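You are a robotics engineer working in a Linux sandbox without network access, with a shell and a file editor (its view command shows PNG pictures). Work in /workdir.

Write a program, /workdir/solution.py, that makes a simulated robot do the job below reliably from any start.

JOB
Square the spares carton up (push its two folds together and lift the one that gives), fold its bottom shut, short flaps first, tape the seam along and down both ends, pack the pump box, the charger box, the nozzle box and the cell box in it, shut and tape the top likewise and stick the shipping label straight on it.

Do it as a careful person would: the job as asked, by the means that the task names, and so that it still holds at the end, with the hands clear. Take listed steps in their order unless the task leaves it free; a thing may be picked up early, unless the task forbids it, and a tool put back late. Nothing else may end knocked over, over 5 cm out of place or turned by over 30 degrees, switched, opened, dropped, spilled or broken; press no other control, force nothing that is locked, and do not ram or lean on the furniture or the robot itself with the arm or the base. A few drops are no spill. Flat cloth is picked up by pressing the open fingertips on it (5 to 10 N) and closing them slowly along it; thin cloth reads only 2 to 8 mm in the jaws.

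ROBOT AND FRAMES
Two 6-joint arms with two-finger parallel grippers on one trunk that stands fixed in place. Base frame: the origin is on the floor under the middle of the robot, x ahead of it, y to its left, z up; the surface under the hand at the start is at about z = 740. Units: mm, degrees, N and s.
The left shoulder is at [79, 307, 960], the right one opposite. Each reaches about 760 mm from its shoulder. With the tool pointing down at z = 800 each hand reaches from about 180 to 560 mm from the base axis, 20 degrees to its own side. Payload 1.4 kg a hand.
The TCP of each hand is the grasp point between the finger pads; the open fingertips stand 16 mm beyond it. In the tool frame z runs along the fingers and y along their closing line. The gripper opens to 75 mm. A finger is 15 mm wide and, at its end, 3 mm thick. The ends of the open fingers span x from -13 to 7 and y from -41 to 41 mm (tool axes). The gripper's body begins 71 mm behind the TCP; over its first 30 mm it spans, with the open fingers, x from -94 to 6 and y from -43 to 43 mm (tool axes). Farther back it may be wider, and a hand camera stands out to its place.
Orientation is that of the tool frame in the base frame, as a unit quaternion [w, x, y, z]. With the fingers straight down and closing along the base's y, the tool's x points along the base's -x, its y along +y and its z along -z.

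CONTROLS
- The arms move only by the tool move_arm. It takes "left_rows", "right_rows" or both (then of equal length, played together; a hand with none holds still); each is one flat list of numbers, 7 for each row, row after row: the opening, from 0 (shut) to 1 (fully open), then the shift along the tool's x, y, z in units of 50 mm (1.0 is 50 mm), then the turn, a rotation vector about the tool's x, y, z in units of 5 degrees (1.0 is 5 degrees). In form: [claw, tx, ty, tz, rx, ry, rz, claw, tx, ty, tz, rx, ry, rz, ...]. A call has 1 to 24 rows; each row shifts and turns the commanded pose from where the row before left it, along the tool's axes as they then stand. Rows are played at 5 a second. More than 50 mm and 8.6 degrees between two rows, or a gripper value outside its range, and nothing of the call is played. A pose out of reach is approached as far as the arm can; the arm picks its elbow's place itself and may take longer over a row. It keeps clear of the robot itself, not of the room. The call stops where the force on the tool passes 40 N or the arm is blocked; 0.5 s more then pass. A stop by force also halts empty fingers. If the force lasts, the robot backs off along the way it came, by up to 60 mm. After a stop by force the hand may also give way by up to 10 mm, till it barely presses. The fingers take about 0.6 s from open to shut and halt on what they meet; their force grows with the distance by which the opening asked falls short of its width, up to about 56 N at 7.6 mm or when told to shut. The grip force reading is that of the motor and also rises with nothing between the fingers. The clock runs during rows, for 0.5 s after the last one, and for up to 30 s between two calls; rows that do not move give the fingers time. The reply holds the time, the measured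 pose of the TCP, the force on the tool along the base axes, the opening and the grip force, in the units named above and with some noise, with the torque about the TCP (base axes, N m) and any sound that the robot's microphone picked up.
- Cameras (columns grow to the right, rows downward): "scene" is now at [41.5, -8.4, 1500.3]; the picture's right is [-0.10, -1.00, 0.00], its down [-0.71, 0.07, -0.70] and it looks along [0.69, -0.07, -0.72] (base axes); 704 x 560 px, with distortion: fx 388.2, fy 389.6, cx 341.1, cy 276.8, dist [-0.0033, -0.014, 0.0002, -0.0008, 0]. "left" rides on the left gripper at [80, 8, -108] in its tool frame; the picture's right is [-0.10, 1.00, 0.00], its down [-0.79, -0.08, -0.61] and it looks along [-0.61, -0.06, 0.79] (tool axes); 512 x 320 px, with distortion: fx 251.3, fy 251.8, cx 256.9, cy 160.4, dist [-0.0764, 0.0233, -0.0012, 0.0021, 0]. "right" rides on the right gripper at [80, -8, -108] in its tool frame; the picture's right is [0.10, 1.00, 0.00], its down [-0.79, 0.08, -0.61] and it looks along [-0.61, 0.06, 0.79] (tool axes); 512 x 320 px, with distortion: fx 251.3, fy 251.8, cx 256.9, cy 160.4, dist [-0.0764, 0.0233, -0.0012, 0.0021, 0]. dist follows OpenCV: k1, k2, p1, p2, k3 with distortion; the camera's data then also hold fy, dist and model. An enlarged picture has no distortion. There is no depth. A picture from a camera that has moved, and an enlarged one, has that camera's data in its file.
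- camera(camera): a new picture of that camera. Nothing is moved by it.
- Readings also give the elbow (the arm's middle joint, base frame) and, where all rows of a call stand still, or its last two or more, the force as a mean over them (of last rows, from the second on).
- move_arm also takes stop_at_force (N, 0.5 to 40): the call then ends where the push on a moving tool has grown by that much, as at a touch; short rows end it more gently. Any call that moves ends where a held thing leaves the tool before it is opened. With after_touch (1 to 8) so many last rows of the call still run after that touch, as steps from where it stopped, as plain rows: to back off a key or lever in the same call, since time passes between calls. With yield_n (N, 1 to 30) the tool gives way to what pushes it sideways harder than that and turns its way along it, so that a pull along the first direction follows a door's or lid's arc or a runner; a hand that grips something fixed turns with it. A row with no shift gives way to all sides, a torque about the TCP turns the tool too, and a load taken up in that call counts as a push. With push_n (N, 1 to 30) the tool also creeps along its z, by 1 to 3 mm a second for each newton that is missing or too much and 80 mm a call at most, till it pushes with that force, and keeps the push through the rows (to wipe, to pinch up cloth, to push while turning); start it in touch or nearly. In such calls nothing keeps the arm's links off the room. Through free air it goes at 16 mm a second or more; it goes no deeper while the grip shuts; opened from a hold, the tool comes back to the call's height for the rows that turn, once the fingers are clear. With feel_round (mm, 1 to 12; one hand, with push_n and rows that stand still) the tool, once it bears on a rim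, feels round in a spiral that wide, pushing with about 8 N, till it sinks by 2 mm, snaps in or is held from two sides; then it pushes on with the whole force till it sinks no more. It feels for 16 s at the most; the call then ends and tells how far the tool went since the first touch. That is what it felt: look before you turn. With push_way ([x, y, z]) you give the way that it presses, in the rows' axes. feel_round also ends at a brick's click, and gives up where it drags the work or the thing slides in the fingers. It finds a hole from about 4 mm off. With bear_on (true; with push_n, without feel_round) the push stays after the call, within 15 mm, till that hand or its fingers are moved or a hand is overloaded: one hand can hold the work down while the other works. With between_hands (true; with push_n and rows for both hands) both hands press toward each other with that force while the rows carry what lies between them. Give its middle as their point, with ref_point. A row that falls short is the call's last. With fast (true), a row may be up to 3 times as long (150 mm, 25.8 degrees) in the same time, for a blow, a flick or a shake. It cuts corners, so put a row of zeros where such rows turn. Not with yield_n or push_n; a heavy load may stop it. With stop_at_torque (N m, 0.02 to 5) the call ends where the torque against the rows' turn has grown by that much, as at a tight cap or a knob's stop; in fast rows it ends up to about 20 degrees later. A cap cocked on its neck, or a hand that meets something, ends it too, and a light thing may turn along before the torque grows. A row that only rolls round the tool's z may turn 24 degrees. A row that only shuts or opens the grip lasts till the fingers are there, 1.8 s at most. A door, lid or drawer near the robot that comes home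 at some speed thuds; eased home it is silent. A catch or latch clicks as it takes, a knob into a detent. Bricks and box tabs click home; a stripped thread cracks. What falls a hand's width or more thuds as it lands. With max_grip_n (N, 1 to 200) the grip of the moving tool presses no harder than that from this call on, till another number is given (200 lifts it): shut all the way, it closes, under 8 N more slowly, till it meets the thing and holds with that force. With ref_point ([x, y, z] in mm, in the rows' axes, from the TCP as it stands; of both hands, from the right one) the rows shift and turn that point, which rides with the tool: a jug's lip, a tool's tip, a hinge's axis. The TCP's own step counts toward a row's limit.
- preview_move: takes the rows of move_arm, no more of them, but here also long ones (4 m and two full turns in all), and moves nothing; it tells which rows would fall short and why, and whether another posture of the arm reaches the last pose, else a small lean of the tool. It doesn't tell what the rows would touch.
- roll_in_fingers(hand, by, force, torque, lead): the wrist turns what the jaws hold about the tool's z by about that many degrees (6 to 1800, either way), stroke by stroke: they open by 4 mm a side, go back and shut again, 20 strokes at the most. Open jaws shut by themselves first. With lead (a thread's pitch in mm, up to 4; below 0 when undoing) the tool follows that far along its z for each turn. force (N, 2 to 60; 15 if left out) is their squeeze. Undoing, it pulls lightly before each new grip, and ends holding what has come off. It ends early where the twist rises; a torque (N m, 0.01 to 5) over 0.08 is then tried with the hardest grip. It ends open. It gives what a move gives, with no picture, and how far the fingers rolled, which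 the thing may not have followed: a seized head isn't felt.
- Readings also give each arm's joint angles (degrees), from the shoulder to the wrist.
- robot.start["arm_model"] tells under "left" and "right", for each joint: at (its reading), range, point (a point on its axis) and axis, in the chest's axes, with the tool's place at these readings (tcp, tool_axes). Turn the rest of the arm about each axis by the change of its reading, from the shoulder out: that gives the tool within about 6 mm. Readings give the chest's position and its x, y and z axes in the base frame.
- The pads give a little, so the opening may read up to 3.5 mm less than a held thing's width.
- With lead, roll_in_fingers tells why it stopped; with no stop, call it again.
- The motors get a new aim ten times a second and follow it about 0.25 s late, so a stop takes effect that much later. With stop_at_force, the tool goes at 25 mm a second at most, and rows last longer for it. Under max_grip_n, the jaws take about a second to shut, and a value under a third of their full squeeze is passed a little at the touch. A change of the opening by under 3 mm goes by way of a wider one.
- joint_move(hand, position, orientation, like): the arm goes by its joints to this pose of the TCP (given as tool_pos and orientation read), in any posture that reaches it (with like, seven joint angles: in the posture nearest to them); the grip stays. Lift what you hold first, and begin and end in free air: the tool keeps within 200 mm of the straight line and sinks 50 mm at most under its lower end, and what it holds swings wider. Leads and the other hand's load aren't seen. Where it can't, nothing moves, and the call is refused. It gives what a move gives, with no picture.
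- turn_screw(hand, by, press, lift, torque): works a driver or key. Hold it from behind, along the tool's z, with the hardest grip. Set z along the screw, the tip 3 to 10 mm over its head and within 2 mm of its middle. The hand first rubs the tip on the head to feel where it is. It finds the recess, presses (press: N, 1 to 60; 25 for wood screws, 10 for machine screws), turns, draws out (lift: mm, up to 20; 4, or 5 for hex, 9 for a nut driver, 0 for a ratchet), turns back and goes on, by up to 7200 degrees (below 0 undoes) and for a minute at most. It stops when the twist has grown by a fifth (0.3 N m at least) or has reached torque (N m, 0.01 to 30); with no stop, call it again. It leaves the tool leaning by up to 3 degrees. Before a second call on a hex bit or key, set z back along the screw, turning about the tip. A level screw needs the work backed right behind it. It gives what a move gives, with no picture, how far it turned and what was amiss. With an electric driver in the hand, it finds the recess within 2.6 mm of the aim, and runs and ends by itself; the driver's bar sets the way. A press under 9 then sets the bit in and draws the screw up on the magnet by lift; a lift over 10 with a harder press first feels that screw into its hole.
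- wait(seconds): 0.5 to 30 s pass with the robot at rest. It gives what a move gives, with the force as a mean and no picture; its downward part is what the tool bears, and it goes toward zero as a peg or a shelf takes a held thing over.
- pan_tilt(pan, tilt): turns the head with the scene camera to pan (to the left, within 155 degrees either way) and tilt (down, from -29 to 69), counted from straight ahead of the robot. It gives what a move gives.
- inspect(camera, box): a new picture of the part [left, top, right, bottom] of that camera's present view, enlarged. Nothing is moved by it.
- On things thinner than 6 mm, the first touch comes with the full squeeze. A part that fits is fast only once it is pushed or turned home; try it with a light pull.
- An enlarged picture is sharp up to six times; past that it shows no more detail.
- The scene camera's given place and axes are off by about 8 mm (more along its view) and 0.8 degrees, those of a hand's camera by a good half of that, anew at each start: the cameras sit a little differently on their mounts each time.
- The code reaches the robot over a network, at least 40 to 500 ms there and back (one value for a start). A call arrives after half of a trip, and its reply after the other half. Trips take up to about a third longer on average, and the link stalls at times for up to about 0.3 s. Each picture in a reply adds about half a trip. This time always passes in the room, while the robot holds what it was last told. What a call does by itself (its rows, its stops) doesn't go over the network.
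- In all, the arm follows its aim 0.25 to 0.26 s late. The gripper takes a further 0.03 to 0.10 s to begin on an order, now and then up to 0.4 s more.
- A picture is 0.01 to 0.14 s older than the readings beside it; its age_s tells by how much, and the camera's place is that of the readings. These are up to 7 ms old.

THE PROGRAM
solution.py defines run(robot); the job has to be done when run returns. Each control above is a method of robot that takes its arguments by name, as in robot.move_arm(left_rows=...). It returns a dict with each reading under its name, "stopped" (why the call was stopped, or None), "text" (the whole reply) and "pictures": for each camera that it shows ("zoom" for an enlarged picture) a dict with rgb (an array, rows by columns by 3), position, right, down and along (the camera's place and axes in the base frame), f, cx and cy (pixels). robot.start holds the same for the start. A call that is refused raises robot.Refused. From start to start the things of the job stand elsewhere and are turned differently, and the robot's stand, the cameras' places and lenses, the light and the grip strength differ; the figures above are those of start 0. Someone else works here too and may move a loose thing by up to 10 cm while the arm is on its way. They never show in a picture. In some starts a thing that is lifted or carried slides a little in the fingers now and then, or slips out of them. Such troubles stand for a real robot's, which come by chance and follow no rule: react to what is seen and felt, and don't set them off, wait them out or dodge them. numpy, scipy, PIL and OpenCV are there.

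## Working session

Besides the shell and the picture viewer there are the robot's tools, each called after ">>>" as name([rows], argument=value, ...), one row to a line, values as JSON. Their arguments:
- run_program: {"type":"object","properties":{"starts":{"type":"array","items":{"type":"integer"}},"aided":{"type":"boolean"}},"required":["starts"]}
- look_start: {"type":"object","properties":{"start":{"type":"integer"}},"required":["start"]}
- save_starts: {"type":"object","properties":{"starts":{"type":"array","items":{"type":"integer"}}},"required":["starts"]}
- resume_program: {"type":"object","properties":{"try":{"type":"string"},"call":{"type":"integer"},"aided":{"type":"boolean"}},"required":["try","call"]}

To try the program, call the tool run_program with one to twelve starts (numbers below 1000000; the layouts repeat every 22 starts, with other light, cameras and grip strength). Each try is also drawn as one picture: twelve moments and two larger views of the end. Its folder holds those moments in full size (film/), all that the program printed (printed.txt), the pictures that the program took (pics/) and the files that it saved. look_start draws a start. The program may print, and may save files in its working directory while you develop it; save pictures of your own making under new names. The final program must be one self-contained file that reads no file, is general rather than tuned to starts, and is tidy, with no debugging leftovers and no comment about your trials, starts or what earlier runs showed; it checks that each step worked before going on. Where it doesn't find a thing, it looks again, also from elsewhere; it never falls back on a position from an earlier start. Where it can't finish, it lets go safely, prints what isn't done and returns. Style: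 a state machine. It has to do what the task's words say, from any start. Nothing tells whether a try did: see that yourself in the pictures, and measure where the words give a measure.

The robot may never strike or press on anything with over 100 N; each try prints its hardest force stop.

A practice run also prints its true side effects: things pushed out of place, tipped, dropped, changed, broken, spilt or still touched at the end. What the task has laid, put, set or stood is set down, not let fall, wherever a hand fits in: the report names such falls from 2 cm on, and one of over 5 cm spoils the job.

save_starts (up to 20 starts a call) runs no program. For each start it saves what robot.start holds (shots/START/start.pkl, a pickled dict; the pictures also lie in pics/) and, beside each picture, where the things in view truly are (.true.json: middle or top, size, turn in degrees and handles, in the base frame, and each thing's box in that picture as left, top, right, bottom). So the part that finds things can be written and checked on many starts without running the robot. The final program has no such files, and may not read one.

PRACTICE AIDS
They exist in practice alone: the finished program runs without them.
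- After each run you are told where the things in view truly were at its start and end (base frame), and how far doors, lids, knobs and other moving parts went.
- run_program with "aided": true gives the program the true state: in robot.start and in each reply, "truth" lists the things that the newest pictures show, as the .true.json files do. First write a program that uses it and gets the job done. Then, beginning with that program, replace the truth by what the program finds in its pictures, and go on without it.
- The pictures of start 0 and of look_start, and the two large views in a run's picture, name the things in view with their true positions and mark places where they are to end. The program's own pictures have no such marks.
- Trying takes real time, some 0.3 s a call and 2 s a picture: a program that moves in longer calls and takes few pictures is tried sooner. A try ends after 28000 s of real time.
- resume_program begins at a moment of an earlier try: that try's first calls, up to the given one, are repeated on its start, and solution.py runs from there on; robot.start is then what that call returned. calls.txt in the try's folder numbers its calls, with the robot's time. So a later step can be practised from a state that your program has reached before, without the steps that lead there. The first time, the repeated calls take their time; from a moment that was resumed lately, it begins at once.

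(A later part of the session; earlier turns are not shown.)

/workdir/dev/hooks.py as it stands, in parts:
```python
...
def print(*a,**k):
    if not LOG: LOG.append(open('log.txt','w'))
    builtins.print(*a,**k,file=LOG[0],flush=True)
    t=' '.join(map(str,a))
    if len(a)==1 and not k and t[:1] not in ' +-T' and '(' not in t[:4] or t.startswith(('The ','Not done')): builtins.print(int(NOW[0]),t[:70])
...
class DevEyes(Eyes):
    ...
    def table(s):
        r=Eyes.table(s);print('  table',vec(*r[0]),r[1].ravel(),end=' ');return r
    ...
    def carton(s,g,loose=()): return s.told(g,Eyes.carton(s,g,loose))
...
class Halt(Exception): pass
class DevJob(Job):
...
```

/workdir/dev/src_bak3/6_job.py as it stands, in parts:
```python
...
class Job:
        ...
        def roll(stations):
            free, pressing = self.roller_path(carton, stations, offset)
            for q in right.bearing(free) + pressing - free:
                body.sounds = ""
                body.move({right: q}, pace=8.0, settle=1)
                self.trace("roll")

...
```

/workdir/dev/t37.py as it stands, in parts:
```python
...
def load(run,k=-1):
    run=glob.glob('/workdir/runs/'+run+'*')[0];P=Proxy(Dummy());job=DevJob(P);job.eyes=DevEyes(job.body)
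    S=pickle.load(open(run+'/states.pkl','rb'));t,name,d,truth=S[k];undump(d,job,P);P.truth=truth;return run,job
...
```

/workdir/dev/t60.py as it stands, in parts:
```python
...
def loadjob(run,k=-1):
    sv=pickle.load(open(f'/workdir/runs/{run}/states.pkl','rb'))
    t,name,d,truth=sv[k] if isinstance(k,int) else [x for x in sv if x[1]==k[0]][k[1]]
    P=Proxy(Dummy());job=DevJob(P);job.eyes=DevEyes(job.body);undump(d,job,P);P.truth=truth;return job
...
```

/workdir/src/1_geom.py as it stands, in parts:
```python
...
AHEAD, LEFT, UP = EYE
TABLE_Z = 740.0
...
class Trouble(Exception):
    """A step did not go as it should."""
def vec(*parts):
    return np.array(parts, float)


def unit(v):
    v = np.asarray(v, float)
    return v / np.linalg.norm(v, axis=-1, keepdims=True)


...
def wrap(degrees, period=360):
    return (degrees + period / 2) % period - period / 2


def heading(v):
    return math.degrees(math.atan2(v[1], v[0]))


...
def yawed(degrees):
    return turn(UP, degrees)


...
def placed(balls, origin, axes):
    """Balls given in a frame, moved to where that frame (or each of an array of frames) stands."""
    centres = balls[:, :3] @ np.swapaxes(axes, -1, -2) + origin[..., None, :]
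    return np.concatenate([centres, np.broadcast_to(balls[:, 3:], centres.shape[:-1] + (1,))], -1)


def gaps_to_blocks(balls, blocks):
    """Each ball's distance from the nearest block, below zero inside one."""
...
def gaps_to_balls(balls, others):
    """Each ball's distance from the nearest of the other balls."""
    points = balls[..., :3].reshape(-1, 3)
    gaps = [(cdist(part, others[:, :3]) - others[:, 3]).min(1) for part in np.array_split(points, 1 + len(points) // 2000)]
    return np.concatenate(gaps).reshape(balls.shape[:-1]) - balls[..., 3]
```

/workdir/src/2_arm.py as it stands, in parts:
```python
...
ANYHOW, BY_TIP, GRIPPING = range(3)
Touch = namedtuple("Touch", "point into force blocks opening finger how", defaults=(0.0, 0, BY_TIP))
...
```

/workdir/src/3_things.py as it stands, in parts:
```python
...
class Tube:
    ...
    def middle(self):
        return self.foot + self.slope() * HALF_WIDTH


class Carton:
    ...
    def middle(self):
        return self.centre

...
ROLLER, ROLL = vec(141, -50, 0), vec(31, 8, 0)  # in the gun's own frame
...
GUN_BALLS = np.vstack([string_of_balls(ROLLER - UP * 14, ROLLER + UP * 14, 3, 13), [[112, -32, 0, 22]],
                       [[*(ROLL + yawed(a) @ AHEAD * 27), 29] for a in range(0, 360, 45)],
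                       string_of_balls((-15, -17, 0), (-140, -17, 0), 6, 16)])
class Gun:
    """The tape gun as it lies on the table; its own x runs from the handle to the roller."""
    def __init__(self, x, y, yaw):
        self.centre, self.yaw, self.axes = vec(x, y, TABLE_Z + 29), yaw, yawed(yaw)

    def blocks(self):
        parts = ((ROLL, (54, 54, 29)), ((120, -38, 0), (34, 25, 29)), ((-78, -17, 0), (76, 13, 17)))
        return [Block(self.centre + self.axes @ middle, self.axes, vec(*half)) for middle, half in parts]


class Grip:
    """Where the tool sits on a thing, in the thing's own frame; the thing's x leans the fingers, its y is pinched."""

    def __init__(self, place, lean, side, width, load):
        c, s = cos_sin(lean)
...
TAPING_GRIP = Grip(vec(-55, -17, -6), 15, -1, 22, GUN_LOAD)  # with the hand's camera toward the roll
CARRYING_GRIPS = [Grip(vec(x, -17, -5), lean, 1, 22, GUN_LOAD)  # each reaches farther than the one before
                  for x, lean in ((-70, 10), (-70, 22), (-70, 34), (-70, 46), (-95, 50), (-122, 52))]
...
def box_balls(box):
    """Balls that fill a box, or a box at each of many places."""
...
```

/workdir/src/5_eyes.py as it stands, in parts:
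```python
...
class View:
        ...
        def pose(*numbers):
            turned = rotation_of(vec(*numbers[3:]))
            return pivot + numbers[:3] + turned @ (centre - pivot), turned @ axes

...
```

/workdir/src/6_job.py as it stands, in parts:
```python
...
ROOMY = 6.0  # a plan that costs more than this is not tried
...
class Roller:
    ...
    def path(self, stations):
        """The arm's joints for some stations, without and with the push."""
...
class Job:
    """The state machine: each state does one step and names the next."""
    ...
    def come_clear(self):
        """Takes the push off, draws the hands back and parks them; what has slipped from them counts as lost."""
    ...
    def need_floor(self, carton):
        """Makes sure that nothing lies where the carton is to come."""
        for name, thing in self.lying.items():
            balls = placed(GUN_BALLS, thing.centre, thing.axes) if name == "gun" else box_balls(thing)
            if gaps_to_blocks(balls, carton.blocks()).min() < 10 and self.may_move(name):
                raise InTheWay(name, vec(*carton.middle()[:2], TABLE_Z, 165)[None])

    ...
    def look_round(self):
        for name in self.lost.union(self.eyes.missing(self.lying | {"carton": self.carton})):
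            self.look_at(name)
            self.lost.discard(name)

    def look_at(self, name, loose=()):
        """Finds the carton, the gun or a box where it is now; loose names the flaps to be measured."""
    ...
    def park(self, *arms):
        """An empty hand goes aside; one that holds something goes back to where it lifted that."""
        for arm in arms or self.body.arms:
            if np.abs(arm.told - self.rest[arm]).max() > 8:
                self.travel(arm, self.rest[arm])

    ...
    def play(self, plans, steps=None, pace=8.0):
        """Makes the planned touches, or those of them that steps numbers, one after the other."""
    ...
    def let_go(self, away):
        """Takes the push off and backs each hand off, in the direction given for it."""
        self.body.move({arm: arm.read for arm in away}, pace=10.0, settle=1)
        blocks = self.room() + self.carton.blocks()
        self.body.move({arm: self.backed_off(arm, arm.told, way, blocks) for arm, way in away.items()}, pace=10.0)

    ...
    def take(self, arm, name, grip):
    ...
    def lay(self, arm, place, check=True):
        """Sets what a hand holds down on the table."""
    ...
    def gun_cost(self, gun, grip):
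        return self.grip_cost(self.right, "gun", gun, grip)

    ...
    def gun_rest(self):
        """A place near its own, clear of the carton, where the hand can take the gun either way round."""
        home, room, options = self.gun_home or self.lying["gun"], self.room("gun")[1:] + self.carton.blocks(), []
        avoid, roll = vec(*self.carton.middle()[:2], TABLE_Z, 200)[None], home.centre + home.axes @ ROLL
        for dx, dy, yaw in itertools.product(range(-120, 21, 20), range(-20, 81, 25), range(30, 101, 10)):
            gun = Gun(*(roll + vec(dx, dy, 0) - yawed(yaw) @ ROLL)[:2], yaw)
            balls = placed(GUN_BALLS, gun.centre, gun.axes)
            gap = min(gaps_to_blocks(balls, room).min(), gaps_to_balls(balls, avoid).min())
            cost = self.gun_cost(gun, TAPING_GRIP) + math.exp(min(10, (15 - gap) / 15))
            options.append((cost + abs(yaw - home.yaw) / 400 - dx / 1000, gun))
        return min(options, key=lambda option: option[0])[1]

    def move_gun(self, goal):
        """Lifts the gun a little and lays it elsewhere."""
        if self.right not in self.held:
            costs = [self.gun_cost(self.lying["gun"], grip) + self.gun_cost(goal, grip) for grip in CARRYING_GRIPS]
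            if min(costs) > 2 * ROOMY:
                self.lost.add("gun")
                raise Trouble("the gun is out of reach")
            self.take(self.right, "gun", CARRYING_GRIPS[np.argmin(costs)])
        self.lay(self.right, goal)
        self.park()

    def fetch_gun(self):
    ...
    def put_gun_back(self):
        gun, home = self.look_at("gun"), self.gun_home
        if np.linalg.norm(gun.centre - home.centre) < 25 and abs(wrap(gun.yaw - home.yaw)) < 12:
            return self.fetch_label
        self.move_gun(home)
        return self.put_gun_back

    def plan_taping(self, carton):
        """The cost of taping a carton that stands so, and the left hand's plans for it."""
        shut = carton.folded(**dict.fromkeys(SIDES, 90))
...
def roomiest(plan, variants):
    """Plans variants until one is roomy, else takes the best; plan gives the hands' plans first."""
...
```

```bash
cd /workdir; export OMP_NUM_THREADS=1 OPENBLAS_NUM_THREADS=1; cat > /tmp/e1.py <<'EOF'
import sys;sys.path.insert(0,'dev');from ed import Ed
e=Ed('src/3_things.py')
e.rep('''        self.centre, self.yaw, self.axes = vec(x, y, TABLE_Z + 29), yaw, yawed(yaw)

    def blocks(self):
        parts = ((ROLL,''','''        self.centre, self.yaw, self.axes = vec(x, y, TABLE_Z + 29), yaw, yawed(yaw)

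    def swung(self, angle):
        """The gun turned about its roll."""
        return Gun(*(self.centre + (self.axes - yawed(self.yaw + angle)) @ ROLL)[:2], self.yaw + angle)

    def balls(self):
        return placed(GUN_BALLS, self.centre, self.axes)

    def blocks(self):
        parts = ((ROLL,''')
e=Ed('src/6_job.py')
e.rep('''balls = placed(GUN_BALLS, thing.centre, thing.axes) if name == "gun" else box_balls(thing)''','''balls = thing.balls() if name == "gun" else box_balls(thing)''')
e.rep('''            balls = placed(GUN_BALLS, gun.centre, gun.axes)
            gap = min(gaps_to_blocks(balls, room).min(), gaps_to_balls(balls, avoid).min())
''','''            gap = min(gaps_to_blocks(gun.balls(), room).min(), gaps_to_balls(gun.balls(), avoid).min())
''')
e.rep('''    def move_gun(self, goal):
        """Lifts the gun a little and lays it elsewhere."""
        if self.right not in self.held:
            costs = [self.gun_cost(self.lying["gun"], grip) + self.gun_cost(goal, grip) for grip in CARRYING_GRIPS]
            if min(costs) > 2 * ROOMY:
                self.lost.add("gun")
                raise Trouble("the gun is out of reach")
            self.take(self.right, "gun", CARRYING_GRIPS[np.argmin(costs)])
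        self.lay(self.right, goal)
        self.park()
''','''    def carrying_costs(self, gun, goal):
        return [self.gun_cost(gun, grip) + self.gun_cost(goal, grip) for grip in CARRYING_GRIPS]

    def move_gun(self, goal):
        """Lifts the gun a little and lays it elsewhere; where it can't be taken, it is only swung round."""
        if self.right not in self.held:
            costs = self.carrying_costs(self.lying["gun"], goal)
            if min(costs) > 2 * ROOMY:
                print("the gun is out of reach")
                self.swing_gun(self.swing_angle(goal))
                return
            self.take(self.right, "gun", CARRYING_GRIPS[np.argmin(costs)])
        self.lay(self.right, goal)
        self.park()

    def swing_angle(self, goal):
        """How far to swing the gun, so that its handle points at the robot and it can be carried to goal."""
        gun, room = self.lying["gun"], self.room("gun")[1:] + self.carton.blocks()
        outward = heading(gun.centre - self.right.base)

        def cost(angle):
            gap = min(gaps_to_blocks(gun.swung(angle * share).balls(), room).min() for share in (0.5, 1))
            return (min(*self.carrying_costs(gun.swung(angle), goal), 2 * ROOMY) + math.exp(min(-gap / 6, 3))
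                    + abs(wrap(gun.yaw + angle - outward)) / 60)

        return min((-60, -45, -30, -15, 15, 30, 45, 60), key=cost)

    def swing_gun(self, angle):
        """Turns the gun about its roll, with a fingertip hooked behind the handle."""
        gun, arm, side = self.lying["gun"], self.right, np.sign(angle)
        room = self.room("gun") + self.carton.blocks()

        def plan(along):
            stages = [(gun, 31)] + [(gun.swung(angle * share), 23) for share in (0.25, 0.5, 0.75, 1)]
            return {arm: arm.plan([Touch(at.centre + at.axes @ vec(along, side * off - 17, -8), -side * at.axes[:, 1],
                                         -side * at.axes[:, 1], room + at.blocks(), how=ANYHOW) for at, off in stages])}, along

        self.lost.add("gun")
        plans, _ = roomiest(plan, zip((-125, -95, -65)))
        self.engage(plans, {arm: UP}, "gun")
        self.lying["gun"] = gun.swung(angle)
        self.play(plans)
        self.let_go({arm: UP})
        self.park(arm)
''')
e.rep('''        if np.linalg.norm(gun.centre - home.centre) < 25 and abs(wrap(gun.yaw - home.yaw)) < 12:
            return self.fetch_label
        self.move_gun(home)
''','''        if np.linalg.norm(gun.centre - home.centre) < 25 and abs(wrap(gun.yaw - home.yaw)) < 12:
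            return self.fetch_label
        if self.visits["put_gun_back"] > 8:
            print("the gun is not back in its place")
            return self.fetch_label
        self.move_gun(home)
''')
EOF
python /tmp/e1.py; sed -n '/^def total_cost/,$p' src/6_job.py; python dev/build.py
cat > dev/t91.py <<'EOF'
exec(open('/workdir/dev/t60.py').read().split("\nif __name__=='__main__':\n    job")[0])
import builtins,time
pr=builtins.print
rng=np.random.default_rng(int(sys.argv[1]))
class Stop(Exception): pass
for run in sorted(glob.glob('/workdir/runs/10[45]_start*'))[int(sys.argv[1])::4]:
    run=os.path.basename(run)
    sv=pickle.load(open(f'/workdir/runs/{run}/states.pkl','rb'))
    ks=[i for i,x in enumerate(sv) if x[1]=='fetch_gun']
    for k in ([ks[0],ks[-1]] if ks else []):
        job=loadjob(run,k)
        g=job.lying.get('gun')
        if g is None: continue
        out=[];got=[]
        def engage(plans,*a,**k): got.append(plans);raise Stop()
        job.engage=engage
        for i in range(60):
            if len(out)>=4: break
            a=rng.uniform(0,360);d=rng.uniform(40,100)
            m=Gun(*(g.centre+yawed(a)[:,0]*d)[:2],g.yaw+rng.uniform(-25,25))
            if gaps_to_blocks(m.balls(),job.room('gun')[1:]+job.carton.blocks()).min()<0: continue
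            if (m.centre+m.axes@ROLL)[1]<job.table[0,1]+20: continue
            if min(job.gun_cost(m,gr) for gr in CARRYING_GRIPS+[TAPING_GRIP])<8: continue
            job.lying['gun']=m;t=time.time();goal=job.gun_rest()
            if min(job.carrying_costs(m,goal))<12: out.append('(ok)');continue
            ang=job.swing_angle(goal)
            try: job.swing_gun(ang)
            except Stop: pass
            p=got[-1][job.right];R=job.right.pose(p.free)[1]
            out.append('[%d %d %d: %d plan %.1f slant %d/%d after %.1f goal %.1f %.1fs]'%(*m.centre[:2],m.yaw,ang,min(p.cost,99),*np.degrees(np.arccos(-R[[0,-1],2,2])),min(99,*job.carrying_costs(m.swung(ang*.85),goal)),min(99,*job.carrying_costs(goal,goal)),time.time()-t))
        pr(run[4:],k,*out)
EOF
for i in 0 1 2 3; do python dev/t91.py $i > /tmp/o$i.txt 2>&1 & done; wait; cat /tmp/o?.txt
```

```text
def total_cost(plans):
    return sum(plan.cost for plan in plans.values())


def roomiest(plan, variants):
    """Plans variants until one is roomy, else takes the best; plan gives the hands' plans first."""
    tried = []
    for variant in variants:
        tried.append(plan(*variant))
        if total_cost(tried[-1][0]) < 1:
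            break
    return min(tried, key=lambda result: total_cost(result[0]))


def run(robot):
    Job(robot).run()
start330 24 [632 -641 33: -60 plan 2.2 slant 73/43 after 0.1 goal 0.2 2.3s] [570 -683 24: -60 plan 0.6 slant 57/43 after 0.0 goal 0.0 1.5s] [497 -692 37: -60 plan 2.0 slant 44/51 after 0.0 goal 0.0 2.2s] [624 -660 20: -45 plan 0.5 slant 65/50 after 0.1 goal 0.1 1.5s]
start330 59 [417 -723 20: -60 plan 0.3 slant 56/47 after 0.0 goal 0.0 1.5s] [471 -686 36: -60 plan 1.0 slant 31/37 after 0.0 goal 0.0 2.1s] [491 -604 51: -60 plan 1.0 slant 36/22 after 0.0 goal 0.0 2.3s] [494 -674 42: -60 plan 2.4 slant 50/47 after 0.0 goal 0.0 2.1s]
start334 24
start334 25 [412 -653 54: -60 plan 0.8 slant 36/22 after 0.0 goal 0.0 2.1s] [474 -622 53: -60 plan 1.0 slant 31/34 after 0.0 goal 0.0 4.0s] [497 -603 48: -60 plan 0.7 slant 43/34 after 0.0 goal 0.0 2.3s] [512 -601 46: -60 plan 0.6 slant 43/34 after 0.0 goal 0.0 2.2s]
start339 23 [657 -706 27: -60 plan 7.8 slant 70/44 after 99.0 goal 99.0 2.0s] [587 -652 36: -60 plan 2.1 slant 53/37 after 0.0 goal 0.0 2.4s] [676 -700 15: -45 plan 1.2 slant 71/44 after 99.0 goal 99.0 2.1s] [723 -652 11: -45 plan 0.6 slant 60/44 after 99.0 goal 99.0 1.4s]
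start339 55 [544 -639 35: -60 plan 0.6 slant 50/37 after 0.0 goal 0.0 1.7s] [593 -630 28: -60 plan 0.4 slant 57/43 after 0.0 goal 0.0 1.7s] [515 -587 53: -60 plan 1.1 slant 31/34 after 0.0 goal 0.0 2.2s] [614 -634 24: -60 plan 0.2 slant 57/43 after 0.0 goal 0.0 1.6s]
start356 24
start356 62 [459 -636 48: -60 plan 1.0 slant 36/21 after 0.0 goal 0.0 2.2s] [496 -645 30: -60 plan 0.2 slant 56/47 after 0.0 goal 0.0 2.0s] [439 -639 54: -60 plan 0.9 slant 36/21 after 0.0 goal 0.0 2.6s] [516 -596 50: -60 plan 1.0 slant 31/47 after 0.0 goal 0.0 3.1s]
start365 22 [529 -622 35: -60 plan 0.4 slant 50/47 after 0.0 goal 0.0 1.9s]
start365 51 [552 -603 51: -60 plan 2.5 slant 44/47 after 0.0 goal 0.0 2.5s] [518 -630 45: -60 plan 1.3 slant 31/51 after 0.0 goal 0.0 2.4s] [462 -654 43: -60 plan 1.1 slant 31/34 after 0.0 goal 0.0 2.5s] [524 -554 47: -60 plan 0.4 slant 43/34 after 0.0 goal 0.0 1.7s]
start369 23
start369 53 [500 -616 34: -60 plan 0.3 slant 56/47 after 0.0 goal 0.0 3.0s] [499 -629 50: -60 plan 1.3 slant 30/34 after 0.0 goal 0.0 2.8s] [568 -559 45: -60 plan 0.6 slant 50/37 after 0.0 goal 0.0 2.0s] [610 -484 63: -60 plan 2.3 slant 44/47 after 0.0 goal 0.0 2.6s]
start331 22 [543 -606 34: -60 plan 0.3 slant 50/47 after 0.0 goal 0.0 2.0s] [535 -606 34: -60 plan 0.3 slant 56/47 after 0.0 goal 0.0 1.8s] [565 -583 37: -60 plan 0.3 slant 50/47 after 0.0 goal 0.1 2.0s]
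start331 51 [575 -561 57: -60 plan 2.8 slant 50/47 after 0.0 goal 0.0 2.7s] [574 -625 45: -60 plan 2.6 slant 57/37 after 0.0 goal 0.0 2.4s] [607 -517 42: -60 plan 0.2 slant 62/43 after 0.0 goal 0.0 1.8s] [530 -632 45: -60 plan 2.1 slant 50/34 after 0.0 goal 0.0 2.5s]
start336 23
start336 53 [490 -618 53: -60 plan 1.0 slant 31/21 after 0.0 goal 0.0 3.8s] [491 -603 55: -60 plan 1.0 slant 31/34 after 0.0 goal 0.0 2.4s] [584 -584 60: -60 plan 4.3 slant 41/51 after 0.0 goal 0.0 2.6s] [569 -516 54: -60 plan 0.7 slant 56/47 after 0.0 goal 0.0 1.8s]
start340 22
start340 54 [588 -550 51: -60 plan 1.7 slant 50/34 after 0.0 goal 0.0 2.6s] [559 -560 58: -60 plan 1.5 slant 30/34 after 0.0 goal 0.0 3.1s] [569 -513 58: -60 plan 0.9 slant 31/47 after 0.0 goal 0.0 3.8s] [570 -500 52: -60 plan 0.4 slant 43/34 after 0.0 goal 0.0 2.4s]
start357 22 [664 -600 29: -60 plan 0.8 slant 53/50 after 0.0 goal 0.0 1.7s] [747 -518 26: -45 plan 0.4 slant 62/44 after 99.0 goal 99.0 1.4s] [725 -492 29: -45 plan 0.3 slant 53/50 after 0.2 goal 0.1 1.5s] [701 -600 28: -60 plan 1.4 slant 71/50 after 0.2 goal 0.2 2.1s]
start357 55 [584 -568 57: -60 plan 3.7 slant 41/37 after 0.0 goal 0.1 2.4s] [653 -529 38: -60 plan 0.3 slant 57/43 after 0.0 goal 0.1 1.6s] [573 -553 62: -60 plan 3.7 slant 41/34 after 0.0 goal 0.1 3.3s] [547 -546 56: -60 plan 1.1 slant 31/47 after 0.0 goal 0.1 2.8s]
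start366 28 [591 -616 35: -60 plan 0.7 slant 44/37 after 0.0 goal 0.0 1.8s] [551 -627 31: -60 plan 0.3 slant 62/43 after 0.0 goal 0.0 1.8s] [591 -629 34: -60 plan 1.1 slant 57/43 after 0.0 goal 0.0 2.5s] [639 -550 36: -60 plan 0.4 slant 57/43 after 0.0 goal 0.0 2.6s]
start366 57 [573 -599 30: -60 plan 0.2 slant 62/43 after 0.0 goal 0.0 2.8s] [454 -620 55: -60 plan 1.0 slant 36/21 after 0.0 goal 0.0 1.9s] [518 -663 29: -60 plan 0.4 slant 50/37 after 0.0 goal 0.0 1.8s] [497 -638 52: -60 plan 2.4 slant 31/37 after 0.0 goal 0.0 2.6s]
start370 22
start370 53 [565 -556 64: -60 plan 3.8 slant 41/37 after 0.0 goal 0.0 2.5s] [496 -562 63: -60 plan 1.0 slant 36/32 after 0.0 goal 0.0 1.9s] [544 -551 63: -60 plan 1.3 slant 31/34 after 0.0 goal 0.0 2.9s] [575 -546 60: -60 plan 2.4 slant 50/47 after 0.0 goal 0.0 3.0s]
start332 27 [577 -663 21: -60 plan 0.2 slant 57/43 after 0.0 goal 0.0 1.9s] [492 -650 33: -60 plan 0.5 slant 50/47 after 0.0 goal 0.0 1.8s] [500 -639 32: -60 plan 0.4 slant 50/47 after 0.0 goal 0.0 2.0s] [619 -654 26: -60 plan 1.0 slant 53/50 after 0.0 goal 0.0 1.9s]
start332 57 [562 -598 35: -60 plan 0.3 slant 50/37 after 0.0 goal 0.0 1.6s] [517 -601 36: -60 plan 0.3 slant 56/47 after 0.0 goal 0.0 1.8s] [502 -695 44: -60 plan 4.4 slant 40/37 after 0.0 goal 0.0 2.6s] [511 -638 49: -60 plan 2.6 slant 50/47 after 0.0 goal 0.0 2.5s]
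start337 22 [613 -610 37: -60 plan 1.6 slant 57/43 after 0.0 goal 0.1 2.5s] [674 -587 26: -45 plan 0.4 slant 65/50 after 0.0 goal 0.0 2.3s] [563 -630 34: -60 plan 0.7 slant 68/51 after 0.0 goal 0.0 1.6s] [691 -574 38: -60 plan 2.6 slant 62/50 after 0.1 goal 0.2 2.0s]
start337 51 [577 -551 39: -60 plan 0.2 slant 62/47 after 0.0 goal 0.0 2.0s] [471 -615 61: -60 plan 1.1 slant 31/21 after 0.0 goal 0.0 2.5s] [562 -565 53: -60 plan 1.3 slant 31/37 after 0.0 goal 0.0 2.4s] [535 -625 57: -60 plan 3.8 slant 41/47 after 0.0 goal 0.0 2.5s]
start341 22
start341 54 [599 -503 59: -60 plan 1.9 slant 44/34 after 0.0 goal 0.0 3.6s] [563 -563 61: -60 plan 3.7 slant 41/37 after 0.0 goal 0.0 3.7s] [511 -560 62: -60 plan 1.0 slant 36/21 after 0.0 goal 0.0 2.5s] [585 -489 53: -60 plan 0.6 slant 31/34 after 0.0 goal 0.0 1.9s]
start360 24 [505 -669 24: -60 plan 0.2 slant 62/43 after 0.0 goal 0.1 1.5s] [523 -707 30: -60 plan 2.2 slant 57/37 after 0.0 goal 0.0 2.3s] [591 -604 29: -60 plan 0.3 slant 57/43 after 0.0 goal 0.0 2.6s] [618 -710 32: -60 plan 7.1 slant 71/50 after 99.0 goal 99.0 2.7s]
start360 52 [482 -721 36: -60 plan 3.6 slant 41/43 after 0.0 goal 0.0 2.2s] [469 -704 47: -60 plan 4.2 slant 41/24 after 0.0 goal 0.0 2.7s] [436 -688 34: -60 plan 0.9 slant 31/34 after 0.0 goal 0.0 2.2s] [426 -680 51: -60 plan 1.3 slant 31/34 after 0.0 goal 0.0 2.2s]
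start367 22 [521 -642 33: -60 plan 0.4 slant 50/37 after 0.0 goal 0.0 1.7s] [538 -682 25: -60 plan 0.5 slant 44/37 after 0.0 goal 0.0 2.3s] [582 -651 27: -60 plan 0.4 slant 57/43 after 0.0 goal 0.0 2.1s] [571 -669 34: -60 plan 2.1 slant 53/37 after 0.0 goal 0.0 2.7s]
start367 51 [551 -666 31: -60 plan 1.0 slant 44/37 after 0.0 goal 0.0 2.3s] [482 -706 52: -60 plan 5.1 slant 41/51 after 0.0 goal 0.0 2.1s] [515 -703 50: -60 plan 8.6 slant 73/51 after 0.0 goal 0.0 2.3s] [431 -672 49: -60 plan 1.2 slant 31/21 after 0.0 goal 0.0 2.5s]
start371 23 [485 -649 33: -60 plan 0.3 slant 19/34 after 0.0 goal 0.0 1.8s] [503 -672 29: -60 plan 0.4 slant 56/47 after 0.0 goal 0.0 2.0s]
start371 51 [523 -656 42: -60 plan 1.1 slant 31/51 after 0.0 goal 0.0 1.9s] [556 -689 25: -60 plan 0.5 slant 44/37 after 0.0 goal 0.0 1.0s] [448 -690 48: -60 plan 1.2 slant 31/34 after 0.0 goal 0.0 1.2s] [491 -683 29: -60 plan 0.6 slant 56/47 after 0.0 goal 0.0 0.9s]
start333 23 [557 -644 34: -60 plan 0.9 slant 68/43 after 0.0 goal 0.0 1.6s] [473 -657 34: -60 plan 0.5 slant 56/47 after 0.0 goal 0.0 1.9s] [592 -639 23: -60 plan 0.2 slant 57/43 after 0.0 goal 0.0 1.6s] [613 -633 23: -60 plan 0.2 slant 57/43 after 0.0 goal 0.0 1.9s]
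start333 55 [508 -714 17: -60 plan 0.3 slant 57/43 after 0.0 goal 0.0 2.0s] [522 -632 31: -60 plan 0.3 slant 50/47 after 0.0 goal 0.0 1.9s] [505 -661 34: -60 plan 0.8 slant 31/37 after 0.0 goal 0.0 1.9s] [456 -688 23: -60 plan 0.3 slant 56/47 after 0.0 goal 0.0 1.9s]
start338 25 [558 -731 23: -60 plan 2.5 slant 73/43 after 0.1 goal 0.3 2.5s] [603 -714 32: -60 plan 7.0 slant 71/50 after 0.2 goal 0.2 3.0s] [612 -661 23: -60 plan 0.5 slant 65/43 after 0.0 goal 0.0 1.7s] [523 -729 17: -60 plan 0.4 slant 57/43 after 0.0 goal 0.1 1.7s]
start338 81 [516 -698 32: -60 plan 1.9 slant 68/51 after 0.0 goal 0.0 2.4s] [421 -708 44: -60 plan 1.8 slant 30/34 after 0.0 goal 0.0 2.0s] [507 -702 37: -60 plan 3.0 slant 57/51 after 0.0 goal 0.0 2.3s] [546 -634 26: -60 plan 0.2 slant 62/43 after 0.0 goal 0.0 1.7s]
start349 24 [570 -599 35: -60 plan 0.3 slant 50/47 after 0.0 goal 0.0 1.9s] [511 -689 31: -60 plan 0.8 slant 31/37 after 0.0 goal 0.0 1.8s]
start349 82 [417 -679 45: -60 plan 0.9 slant 36/32 after 0.0 goal 0.0 1.8s] [497 -696 29: -60 plan 0.7 slant 31/37 after 0.0 goal 0.0 2.7s] [466 -695 30: -60 plan 0.5 slant 56/47 after 0.0 goal 0.0 2.3s] [402 -679 52: -60 plan 0.6 slant 36/14 after 0.0 goal 0.0 1.7s]
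start364 22 [567 -564 37: -60 plan 0.2 slant 62/47 after 0.0 goal 0.0 1.8s]
start364 53 [523 -552 58: -60 plan 1.0 slant 36/21 after 0.0 goal 0.0 2.5s] [606 -530 51: -60 plan 1.8 slant 44/51 after 0.0 goal 0.0 2.6s] [620 -528 63: -60 plan 4.6 slant 40/37 after 0.0 goal 0.0 2.3s] [513 -570 45: -60 plan 0.3 slant 22/34 after 0.0 goal 0.0 1.8s]
start368 22 [602 -614 26: -60 plan 0.2 slant 57/43 after 0.0 goal 0.0 1.9s] [538 -637 30: -60 plan 0.3 slant 62/43 after 0.0 goal 0.0 2.3s] [528 -669 24: -60 plan 0.3 slant 50/37 after 0.0 goal 0.0 1.8s] [612 -626 28: -60 plan 0.5 slant 57/43 after 0.0 goal 0.0 2.1s]
start368 54 [431 -683 30: -60 plan 0.4 slant 43/34 after 0.0 goal 0.0 1.8s] [468 -691 46: -60 plan 3.7 slant 41/37 after 0.0 goal 0.0 3.0s] [542 -696 33: -60 plan 2.7 slant 53/37 after 0.0 goal 0.0 2.9s] [513 -640 47: -60 plan 2.2 slant 50/34 after 0.0 goal 0.0 2.5s]
start373 22 [623 -548 35: -60 plan 0.2 slant 57/43 after 0.0 goal 0.0 2.0s] [669 -528 35: -60 plan 0.4 slant 57/43 after 0.0 goal 0.0 1.4s]
start373 54 [573 -621 45: -60 plan 2.5 slant 44/37 after 0.0 goal 0.0 2.3s] [499 -577 54: -60 plan 1.0 slant 36/22 after 0.0 goal 0.0 2.1s] [611 -568 64: -60 plan 8.3 slant 73/51 after 0.0 goal 0.0 2.6s] [478 -580 58: -60 plan 0.8 slant 20/21 after 0.0 goal 0.0 1.4s]
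```

```bash
cd /workdir; export OMP_NUM_THREADS=1 OPENBLAS_NUM_THREADS=1; cat > /tmp/e2.py <<'EOF'
import sys;sys.path.insert(0,'dev');from ed import Ed
e=Ed('src/6_job.py')
e.rep('''            return (min(*self.carrying_costs(gun.swung(angle), goal), 2 * ROOMY) + math.exp(min(-gap / 6, 3))
                    + abs(wrap(gun.yaw + angle - outward)) / 60)

        return min((-60, -45, -30, -15, 15, 30, 45, 60), key=cost)
''','''            return (min(*self.carrying_costs(gun.swung(angle * 0.6), goal), 2 * ROOMY) + math.exp(min(-gap / 6, 3))
                    + abs(wrap(gun.yaw + angle - outward)) / 200 + abs(angle) / 100)

        return min((-60, -45, -30, 30, 45, 60), key=cost)
''')
e.rep('''        avoid, roll = vec(*self.carton.middle()[:2], TABLE_Z, 200)[None], home.centre + home.axes @ ROLL
''','''        avoid, roll = vec(*self.carton.middle()[:2], TABLE_Z, 200)[None], home.centre + home.axes @ ROLL
        outward = (roll - self.right.base) * (1, 1, 0)
        roll = roll - unit(outward) * max(0, np.linalg.norm(outward) - 730)  # no farther out than the hand gets
''')
EOF
python /tmp/e2.py; sed -n 317,357p src/6_job.py
cat > dev/gtest.py <<'EOF'

def gtest(s):
    s.look_round();rest=s.gun_rest();s.gun_home=s.lying['gun']
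    def recover():
        for i in range(5):
            try:
                s.look_round();g=s.look_at('gun');c=s.gun_cost(g,TAPING_GRIP)
                print('  GUN',g.centre[:2],'%.0f'%g.yaw,'cost %.1f'%min(c,99),'carry %.1f'%min(99,*s.carrying_costs(g,rest)),int(s.body.robot.t))
                if c<1.5: return
                if min(s.carrying_costs(g,rest))>12: print('  angle',s.swing_angle(rest))
                s.move_gun(rest)
            except s.mishaps as e: print('  TROUBLE',e);Job.come_clear(s)
    for dx,dy,yaw,out in ((30,-10,20,45),(75,-35,5,40),(10,-70,5,45)):
        try:
            s.move_gun(Gun(*(rest.centre[:2]+(dx,dy)),yaw));s.look_round();g=s.look_at('gun');print('  laid',g.centre[:2],'%.0f'%g.yaw,'push out by',out)
            s.swing_gun(out)
        except s.mishaps as e: print('  TROUBLE',e);Job.come_clear(s)
        recover()
    raise Halt()
gtest.__name__='pop_open';DevJob.pop_open=gtest;DevJob.square=gtest
EOF
python dev/build.py x=gtest.py VERBOSE=play LOOKS=False
```

```text
    def start(self):
        """Parks the hands, shut, where they hide nothing."""
        self.body.move({arm: arm.told for arm in self.body.arms}, settle=0)
        for arm in self.body.arms:
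            self.body.reset(arm)
            arm.opening = 0.0
        self.body.move(dict.fromkeys(self.body.arms, PARKED), pace=40.0)
        return self.survey

    def survey(self):
        """Finds everything on the table; anew after each stage of the calibration."""
        self.leaflet, self.table = self.eyes.table()
        self.label = self.eyes.label(self.label)
        for name in ("carton", "gun", *BOX_SIZES):
            self.look_at(name)
        if not self.eyes.sightings:
            return self.calibrate_in_air
        if not any(sighting[-1] for sighting in self.eyes.sightings):
            return self.calibrate_on_table
        return self.square

    def calibrate_in_air(self):
        """Shows each hand's fingertips to the camera in many postures."""
        chance = np.random.default_rng(self.visits["calibrate_in_air"])
        for arm in self.body.arms:
            low, high = vec(300, -220 + 200 * arm.side, 890), vec(600, 240 + 120 * arm.side, 1000)
            self.show(arm, self.postures_in_sight(arm, chance.uniform(low, high, (3000, 3)), 50), 14, False)
        if self.eyes.calibrate() < 18:
            raise Trouble("the camera and the arms do not agree")
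        return self.survey

    def calibrate_on_table(self):
        """Shows the fingertips as they rest on the table, which ties the camera and the arms to its height."""
        chance, (near, far) = np.random.default_rng(self.visits["calibrate_on_table"]), self.table
        spots = np.column_stack([chance.uniform(near + 20, far - 20, (90000, 2)), np.full((90000, 2), (TABLE_Z, 0))])
        spots = spots[gaps_to_blocks(spots, self.room()[1:] + self.carton.blocks()) > 25, :3]
        for arm in self.body.arms:
            self.show(arm, self.postures_in_sight(arm, spots, 16, 55), 4, True)
        self.eyes.calibrate()
        return self.survey
```

>>> run_program(starts=[371,339,330,341], aided=true)

```text
start 371: the program ran to its end; ended at 852 s after 512 calls; force stops 5, the hardest at 40 N; side effects: sp gun on the floor; picture: runs/110_start371/film.png
truly, at the start (base frame, mm): spares carton middle [425.0, -200.0, 742.0], turned -90.0 degrees; pump box middle [318.0, 107.0, 757.0], turned 148.0 degrees; spares carton inside top [380.0, -200.0, 828.0], turned -90.0 degrees; charger box middle [556.0, -24.0, 757.0], turned -179.0 degrees; nozzle box middle [468.0, -1.0, 754.0], turned -90.0 degrees; cell box middle [390.0, 12.0, 751.0], turned -95.0 degrees; shipping label middle [665.0, 10.0, 815.0], turned -90.0 degrees; folded teal t-shirt middle [307.0, 346.0, 769.0], turned -89.0 degrees; spares carton left bottom flap middle [335.0, -165.0, 749.0], turned to 0.0 degrees (shut 90.0, open 0.0); spares carton front bottom flap middle [331.0, -200.0, 742.0], turned to 0.0 degrees (shut 90.0, open 0.0); folded teal t-shirt middle [315.0, 337.0, 749.0], turned -91.0 degrees; spares carton left wall middle [425.0, -165.0, 749.0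], turned to 2.0 degrees (shut 90.0, open 0.0); spares carton back bottom flap middle [331.0, -370.0, 752.0], turned to 0.0 degrees (shut 90.0, open 0.0); spares carton back wall middle [425.0, -370.0, 752.0], turned to 178.0 degrees (shut 90.0, open 0.0); spares carton left top flap middle [515.0, -165.0, 749.0], turned to 0.0 degrees (shut 90.0, open 0.0); spares carton front top flap middle [519.0, -200.0, 742.0], turned to 0.0 degrees (shut 90.0, open 0.0)
truly, at the end (base frame, mm): spares carton middle [425.0, -200.0, 742.0], turned -90.0 degrees; pump box middle [318.0, 107.0, 757.0], turned 148.0 degrees; spares carton inside top [380.0, -200.0, 828.0], turned -90.0 degrees; charger box middle [556.0, -24.0, 757.0], turned -179.0 degrees; nozzle box middle [468.0, -1.0, 754.0], turned -90.0 degrees; cell box middle [390.0, 12.0, 751.0], turned -95.0 degrees; shipping label middle [665.0, 10.0, 815.0], turned -90.0 degrees; spares carton back bottom flap middle [331.0, -370.0, 752.0], turned to 0.0 degrees (shut 90.0, open 0.0); folded teal t-shirt middle [307.0, 346.0, 769.0], turned -89.0 degrees; spares carton back wall middle [425.0, -370.0, 752.0], turned to 178.0 degrees (shut 90.0, open 0.0); folded teal t-shirt middle [315.0, 337.0, 749.0], turned -91.0 degrees
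truly, parts that move: spares carton left bottom flap turns from 90 (shut) to 0 (open) degrees: 0 at the start, 0 to 0 on the way, 0 at the end; spares carton front bottom flap turns from 90 (shut) to 0 (open) degrees: 0 at the start, 0 to 0 on the way, 0 at the end; spares carton left wall turns from 90 (shut) to 0 (open) degrees: 2 at the start, 2 to 2 on the way, 2 at the end; spares carton back bottom flap turns from 90 (shut) to 0 (open) degrees: 0 at the start, 0 to 0 on the way, 0 at the end; spares carton back wall turns from 90 (shut) to 0 (open) degrees: 178 at the start, 178 to 178 on the way, 178 at the end; spares carton left top flap turns from 90 (shut) to 0 (open) degrees: 0 at the start, 0 to 0 on the way, 0 at the end; spares carton front top flap turns from 90 (shut) to 0 (open) degrees: 0 at the start, 0 to 0 on the way, 0 at the end; spares carton back top flap turns from 90 (shut) to 0 (open) degrees: 0 at the start, 0 to 0 on the way, 0 at the end
291 calibrate_on_table: stopped in row 3 (right hand): the force on the to
486 the gun is out of reach
515 the gun is out of reach
546 the gun is out of reach
657 the gun is out of reach
680 the gun is out of reach
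680 the gun is out of reach
680 the gun is out of reach
680 the gun is out of reach
770 the gun is out of reach
850 HALT

start 339: the program ran to its end; ended at 739 s after 414 calls; force stops 0; side effects: none; picture: runs/110_start339/film.png
truly, at the start (base frame, mm): spares carton middle [499.0, -205.0, 742.0], turned -95.0 degrees; pump box middle [515.0, -22.0, 757.0], turned -8.0 degrees; spares carton inside top [454.0, -201.0, 828.0], turned -95.0 degrees; charger box middle [648.0, -14.0, 757.0], turned 31.0 degrees; nozzle box middle [414.0, 59.0, 754.0], turned -49.0 degrees; cell box middle [587.0, 92.0, 751.0], turned -128.0 degrees; shipping label middle [773.0, 66.0, 815.0], turned -94.0 degrees; spares carton left bottom flap middle [412.0, -162.0, 749.0], turned to 0.0 degrees (shut 90.0, open 0.0); spares carton front bottom flap middle [405.0, -197.0, 742.0], turned to 0.0 degrees (shut 90.0, open 0.0); spares carton left wall middle [502.0, -170.0, 749.0], turned to 2.0 degrees (shut 90.0, open 0.0); spares carton back bottom flap middle [390.0, -366.0, 752.0], turned to 0.0 degrees (shut 90.0, open 0.0); folded teal t-shirt middle [407.0, 346.0, 769.0], turned -89.0 degrees; spares carton back wall middle [484.0, -374.0, 752.0], turned to 178.0 degrees (shut 90.0, open 0.0); folded teal t-shirt middle [415.0, 337.0, 749.0], turned -91.0 degrees; spares carton left top flap middle [591.0, -178.0, 749.0], turned to 0.0 degrees (shut 90.0, open 0.0); spares carton front top flap middle [592.0, -213.0, 742.0], turned to 0.0 degrees (shut 90.0, open 0.0)
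truly, at the end (base frame, mm): spares carton middle [499.0, -205.0, 746.0], turned -95.0 degrees; pump box middle [554.0, 27.0, 757.0], turned -7.0 degrees; spares carton inside top [454.0, -204.0, 833.0], turned -95.0 degrees; charger box middle [648.0, -14.0, 757.0], turned 31.0 degrees; nozzle box middle [414.0, 59.0, 754.0], turned -49.0 degrees; cell box middle [587.0, 92.0, 751.0], turned -128.0 degrees; shipping label middle [773.0, 66.0, 815.0], turned -94.0 degrees
truly, parts that move: spares carton left bottom flap turns from 90 (shut) to 0 (open) degrees: 0 at the start, 0 to 0 on the way, 0 at the end; spares carton front bottom flap turns from 90 (shut) to 0 (open) degrees: 0 at the start, 0 to 0 on the way, -0 at the end; spares carton left wall turns from 90 (shut) to 0 (open) degrees: 2 at the start, 2 to 2 on the way, 2 at the end; spares carton back bottom flap turns from 90 (shut) to 0 (open) degrees: 0 at the start, 0 to 0 on the way, 0 at the end; spares carton back wall turns from 90 (shut) to 0 (open) degrees: 178 at the start, 178 to 178 on the way, 178 at the end; spares carton left top flap turns from 90 (shut) to 0 (open) degrees: 0 at the start, 0 to 0 on the way, 0 at the end; spares carton front top flap turns from 90 (shut) to 0 (open) degrees: 0 at the start, 0 to 0 on the way, -0 at the end; spares carton back top flap turns from 90 (shut) to 0 (open) degrees: 0 at the start, 0 to 0.4 on the way, 0.4 at the end
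240 calibrate_on_table: the pump is no longer where it was
445 the gun is out of reach
445 the gun is out of reach
445 the gun is out of reach
445 the gun is out of reach
567 the gun is out of reach
680 the gun is out of reach
738 HALT

start 330: the program ran to its end; ended at 543 s after 335 calls; force stops 0; side effects: none; picture: runs/110_start330/film.png
truly, at the start (base frame, mm): spares carton middle [475.0, -250.0, 742.0], turned -90.0 degrees; pump box middle [453.0, 39.0, 757.0], turned 179.0 degrees; spares carton inside top [430.0, -250.0, 828.0], turned -90.0 degrees; charger box middle [632.0, 42.0, 757.0], turned -110.0 degrees; nozzle box middle [601.0, -76.0, 754.0], turned -162.0 degrees; cell box middle [438.0, -69.0, 751.0], turned 41.0 degrees; shipping label middle [715.0, -40.0, 815.0], turned -90.0 degrees; folded teal t-shirt middle [357.0, 296.0, 769.0], turned -89.0 degrees; folded teal t-shirt middle [365.0, 287.0, 749.0], turned -91.0 degrees; spares carton left bottom flap middle [385.0, -215.0, 749.0], turned to 0.0 degrees (shut 90.0, open 0.0); spares carton front bottom flap middle [381.0, -250.0, 742.0], turned to 0.0 degrees (shut 90.0, open 0.0); spares carton back bottom flap middle [381.0, -420.0, 752.0], turned to 0.0 degrees (shut 90.0, open 0.0); spares carton left wall middle [475.0, -215.0, 749.0], turned to 2.0 degrees (shut 90.0, open 0.0); spares carton back wall middle [475.0, -420.0, 752.0], turned to 178.0 degrees (shut 90.0, open 0.0); spares carton left top flap middle [565.0, -215.0, 749.0], turned to 0.0 degrees (shut 90.0, open 0.0); spares carton front top flap middle [569.0, -250.0, 742.0], turned to 0.0 degrees (shut 90.0, open 0.0)
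truly, at the end (base frame, mm): spares carton middle [475.0, -250.0, 742.0], turned -90.0 degrees; pump box middle [453.0, 39.0, 757.0], turned 179.0 degrees; spares carton inside top [430.0, -250.0, 828.0], turned -90.0 degrees; charger box middle [632.0, 42.0, 757.0], turned -110.0 degrees; nozzle box middle [601.0, -76.0, 754.0], turned -162.0 degrees; cell box middle [438.0, -69.0, 751.0], turned 41.0 degrees; shipping label middle [715.0, -40.0, 815.0], turned -90.0 degrees; red tape gun middle [429.0, -650.0, 769.0], turned 29.0 degrees; spares carton back bottom flap middle [381.0, -420.0, 752.0], turned to 0.0 degrees (shut 90.0, open 0.0); folded teal t-shirt middle [357.0, 296.0, 769.0], turned -89.0 degrees
truly, parts that move: spares carton left bottom flap turns from 90 (shut) to 0 (open) degrees: 0 at the start, 0 to 0 on the way, 0 at the end; spares carton front bottom flap turns from 90 (shut) to 0 (open) degrees: 0 at the start, 0 to 0 on the way, 0 at the end; spares carton back bottom flap turns from 90 (shut) to 0 (open) degrees: 0 at the start, 0 to 0 on the way, 0 at the end; spares carton left wall turns from 90 (shut) to 0 (open) degrees: 2 at the start, 2 to 2 on the way, 2 at the end; spares carton back wall turns from 90 (shut) to 0 (open) degrees: 178 at the start, 178 to 178 on the way, 178 at the end; spares carton left top flap turns from 90 (shut) to 0 (open) degrees: 0 at the start, 0 to 0 on the way, 0 at the end; spares carton front top flap turns from 90 (shut) to 0 (open) degrees: 0 at the start, 0 to 0 on the way, 0 at the end; spares carton back top flap turns from 90 (shut) to 0 (open) degrees: 0 at the start, 0 to 0 on the way, 0 at the end
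385 the gun is out of reach
488 the gun is out of reach
542 HALT

start 341: the program ran to its end; ended at 790 s after 437 calls; force stops 0; side effects: sp gun on the floor; picture: runs/110_start341/film.png
truly, at the start (base frame, mm): spares carton middle [446.0, -67.0, 742.0], turned -93.0 degrees; pump box middle [380.0, 151.0, 757.0], turned -86.0 degrees; spares carton inside top [402.0, -65.0, 828.0], turned -93.0 degrees; charger box middle [372.0, 266.0, 757.0], turned 177.0 degrees; nozzle box middle [568.0, 101.0, 754.0], turned 37.0 degrees; cell box middle [487.0, 194.0, 751.0], turned -74.0 degrees; shipping label middle [677.0, 198.0, 815.0], turned -91.0 degrees; spares carton front bottom flap middle [353.0, -62.0, 742.0], turned to 0.0 degrees (shut 90.0, open 0.0); spares carton left bottom flap middle [359.0, -27.0, 749.0], turned to 0.0 degrees (shut 90.0, open 0.0); spares carton left wall middle [448.0, -32.0, 749.0], turned to 2.0 degrees (shut 90.0, open 0.0); spares carton back bottom flap middle [343.0, -232.0, 752.0], turned to 0.0 degrees (shut 90.0, open 0.0); spares carton back wall middle [437.0, -237.0, 752.0], turned to 178.0 degrees (shut 90.0, open 0.0); spares carton left top flap middle [538.0, -37.0, 749.0], turned to 0.0 degrees (shut 90.0, open 0.0); spares carton front top flap middle [540.0, -73.0, 742.0], turned to 0.0 degrees (shut 90.0, open 0.0); spares carton back top flap middle [531.0, -242.0, 752.0], turned to 0.0 degrees (shut 90.0, open 0.0); folded teal t-shirt middle [357.0, 496.0, 769.0], turned -89.0 degrees
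truly, at the end (base frame, mm): spares carton middle [446.0, -67.0, 742.0], turned -93.0 degrees; pump box middle [380.0, 151.0, 757.0], turned -86.0 degrees; spares carton inside top [402.0, -65.0, 828.0], turned -93.0 degrees; charger box middle [372.0, 266.0, 757.0], turned 177.0 degrees; nozzle box middle [568.0, 101.0, 754.0], turned 37.0 degrees; cell box middle [487.0, 194.0, 751.0], turned -74.0 degrees; shipping label middle [677.0, 198.0, 815.0], turned -91.0 degrees; folded teal t-shirt middle [357.0, 496.0, 769.0], turned -89.0 degrees; folded teal t-shirt middle [365.0, 487.0, 749.0], turned -91.0 degrees
truly, parts that move: spares carton front bottom flap turns from 90 (shut) to 0 (open) degrees: 0 at the start, 0 to 0 on the way, 0 at the end; spares carton left bottom flap turns from 90 (shut) to 0 (open) degrees: 0 at the start, 0 to 0 on the way, 0 at the end; spares carton left wall turns from 90 (shut) to 0 (open) degrees: 2 at the start, 2 to 2 on the way, 2 at the end; spares carton back bottom flap turns from 90 (shut) to 0 (open) degrees: 0 at the start, 0 to 0 on the way, 0 at the end; spares carton back wall turns from 90 (shut) to 0 (open) degrees: 178 at the start, 178 to 178 on the way, 178 at the end; spares carton left top flap turns from 90 (shut) to 0 (open) degrees: 0 at the start, 0 to 0 on the way, 0 at the end; spares carton front top flap turns from 90 (shut) to 0 (open) degrees: 0 at the start, 0 to 0 on the way, 0 at the end; spares carton back top flap turns from 90 (shut) to 0 (open) degrees: 0 at the start, 0 to 0 on the way, 0 at the end
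454 the gun is out of reach
580 the gun is out of reach
788 HALT
```

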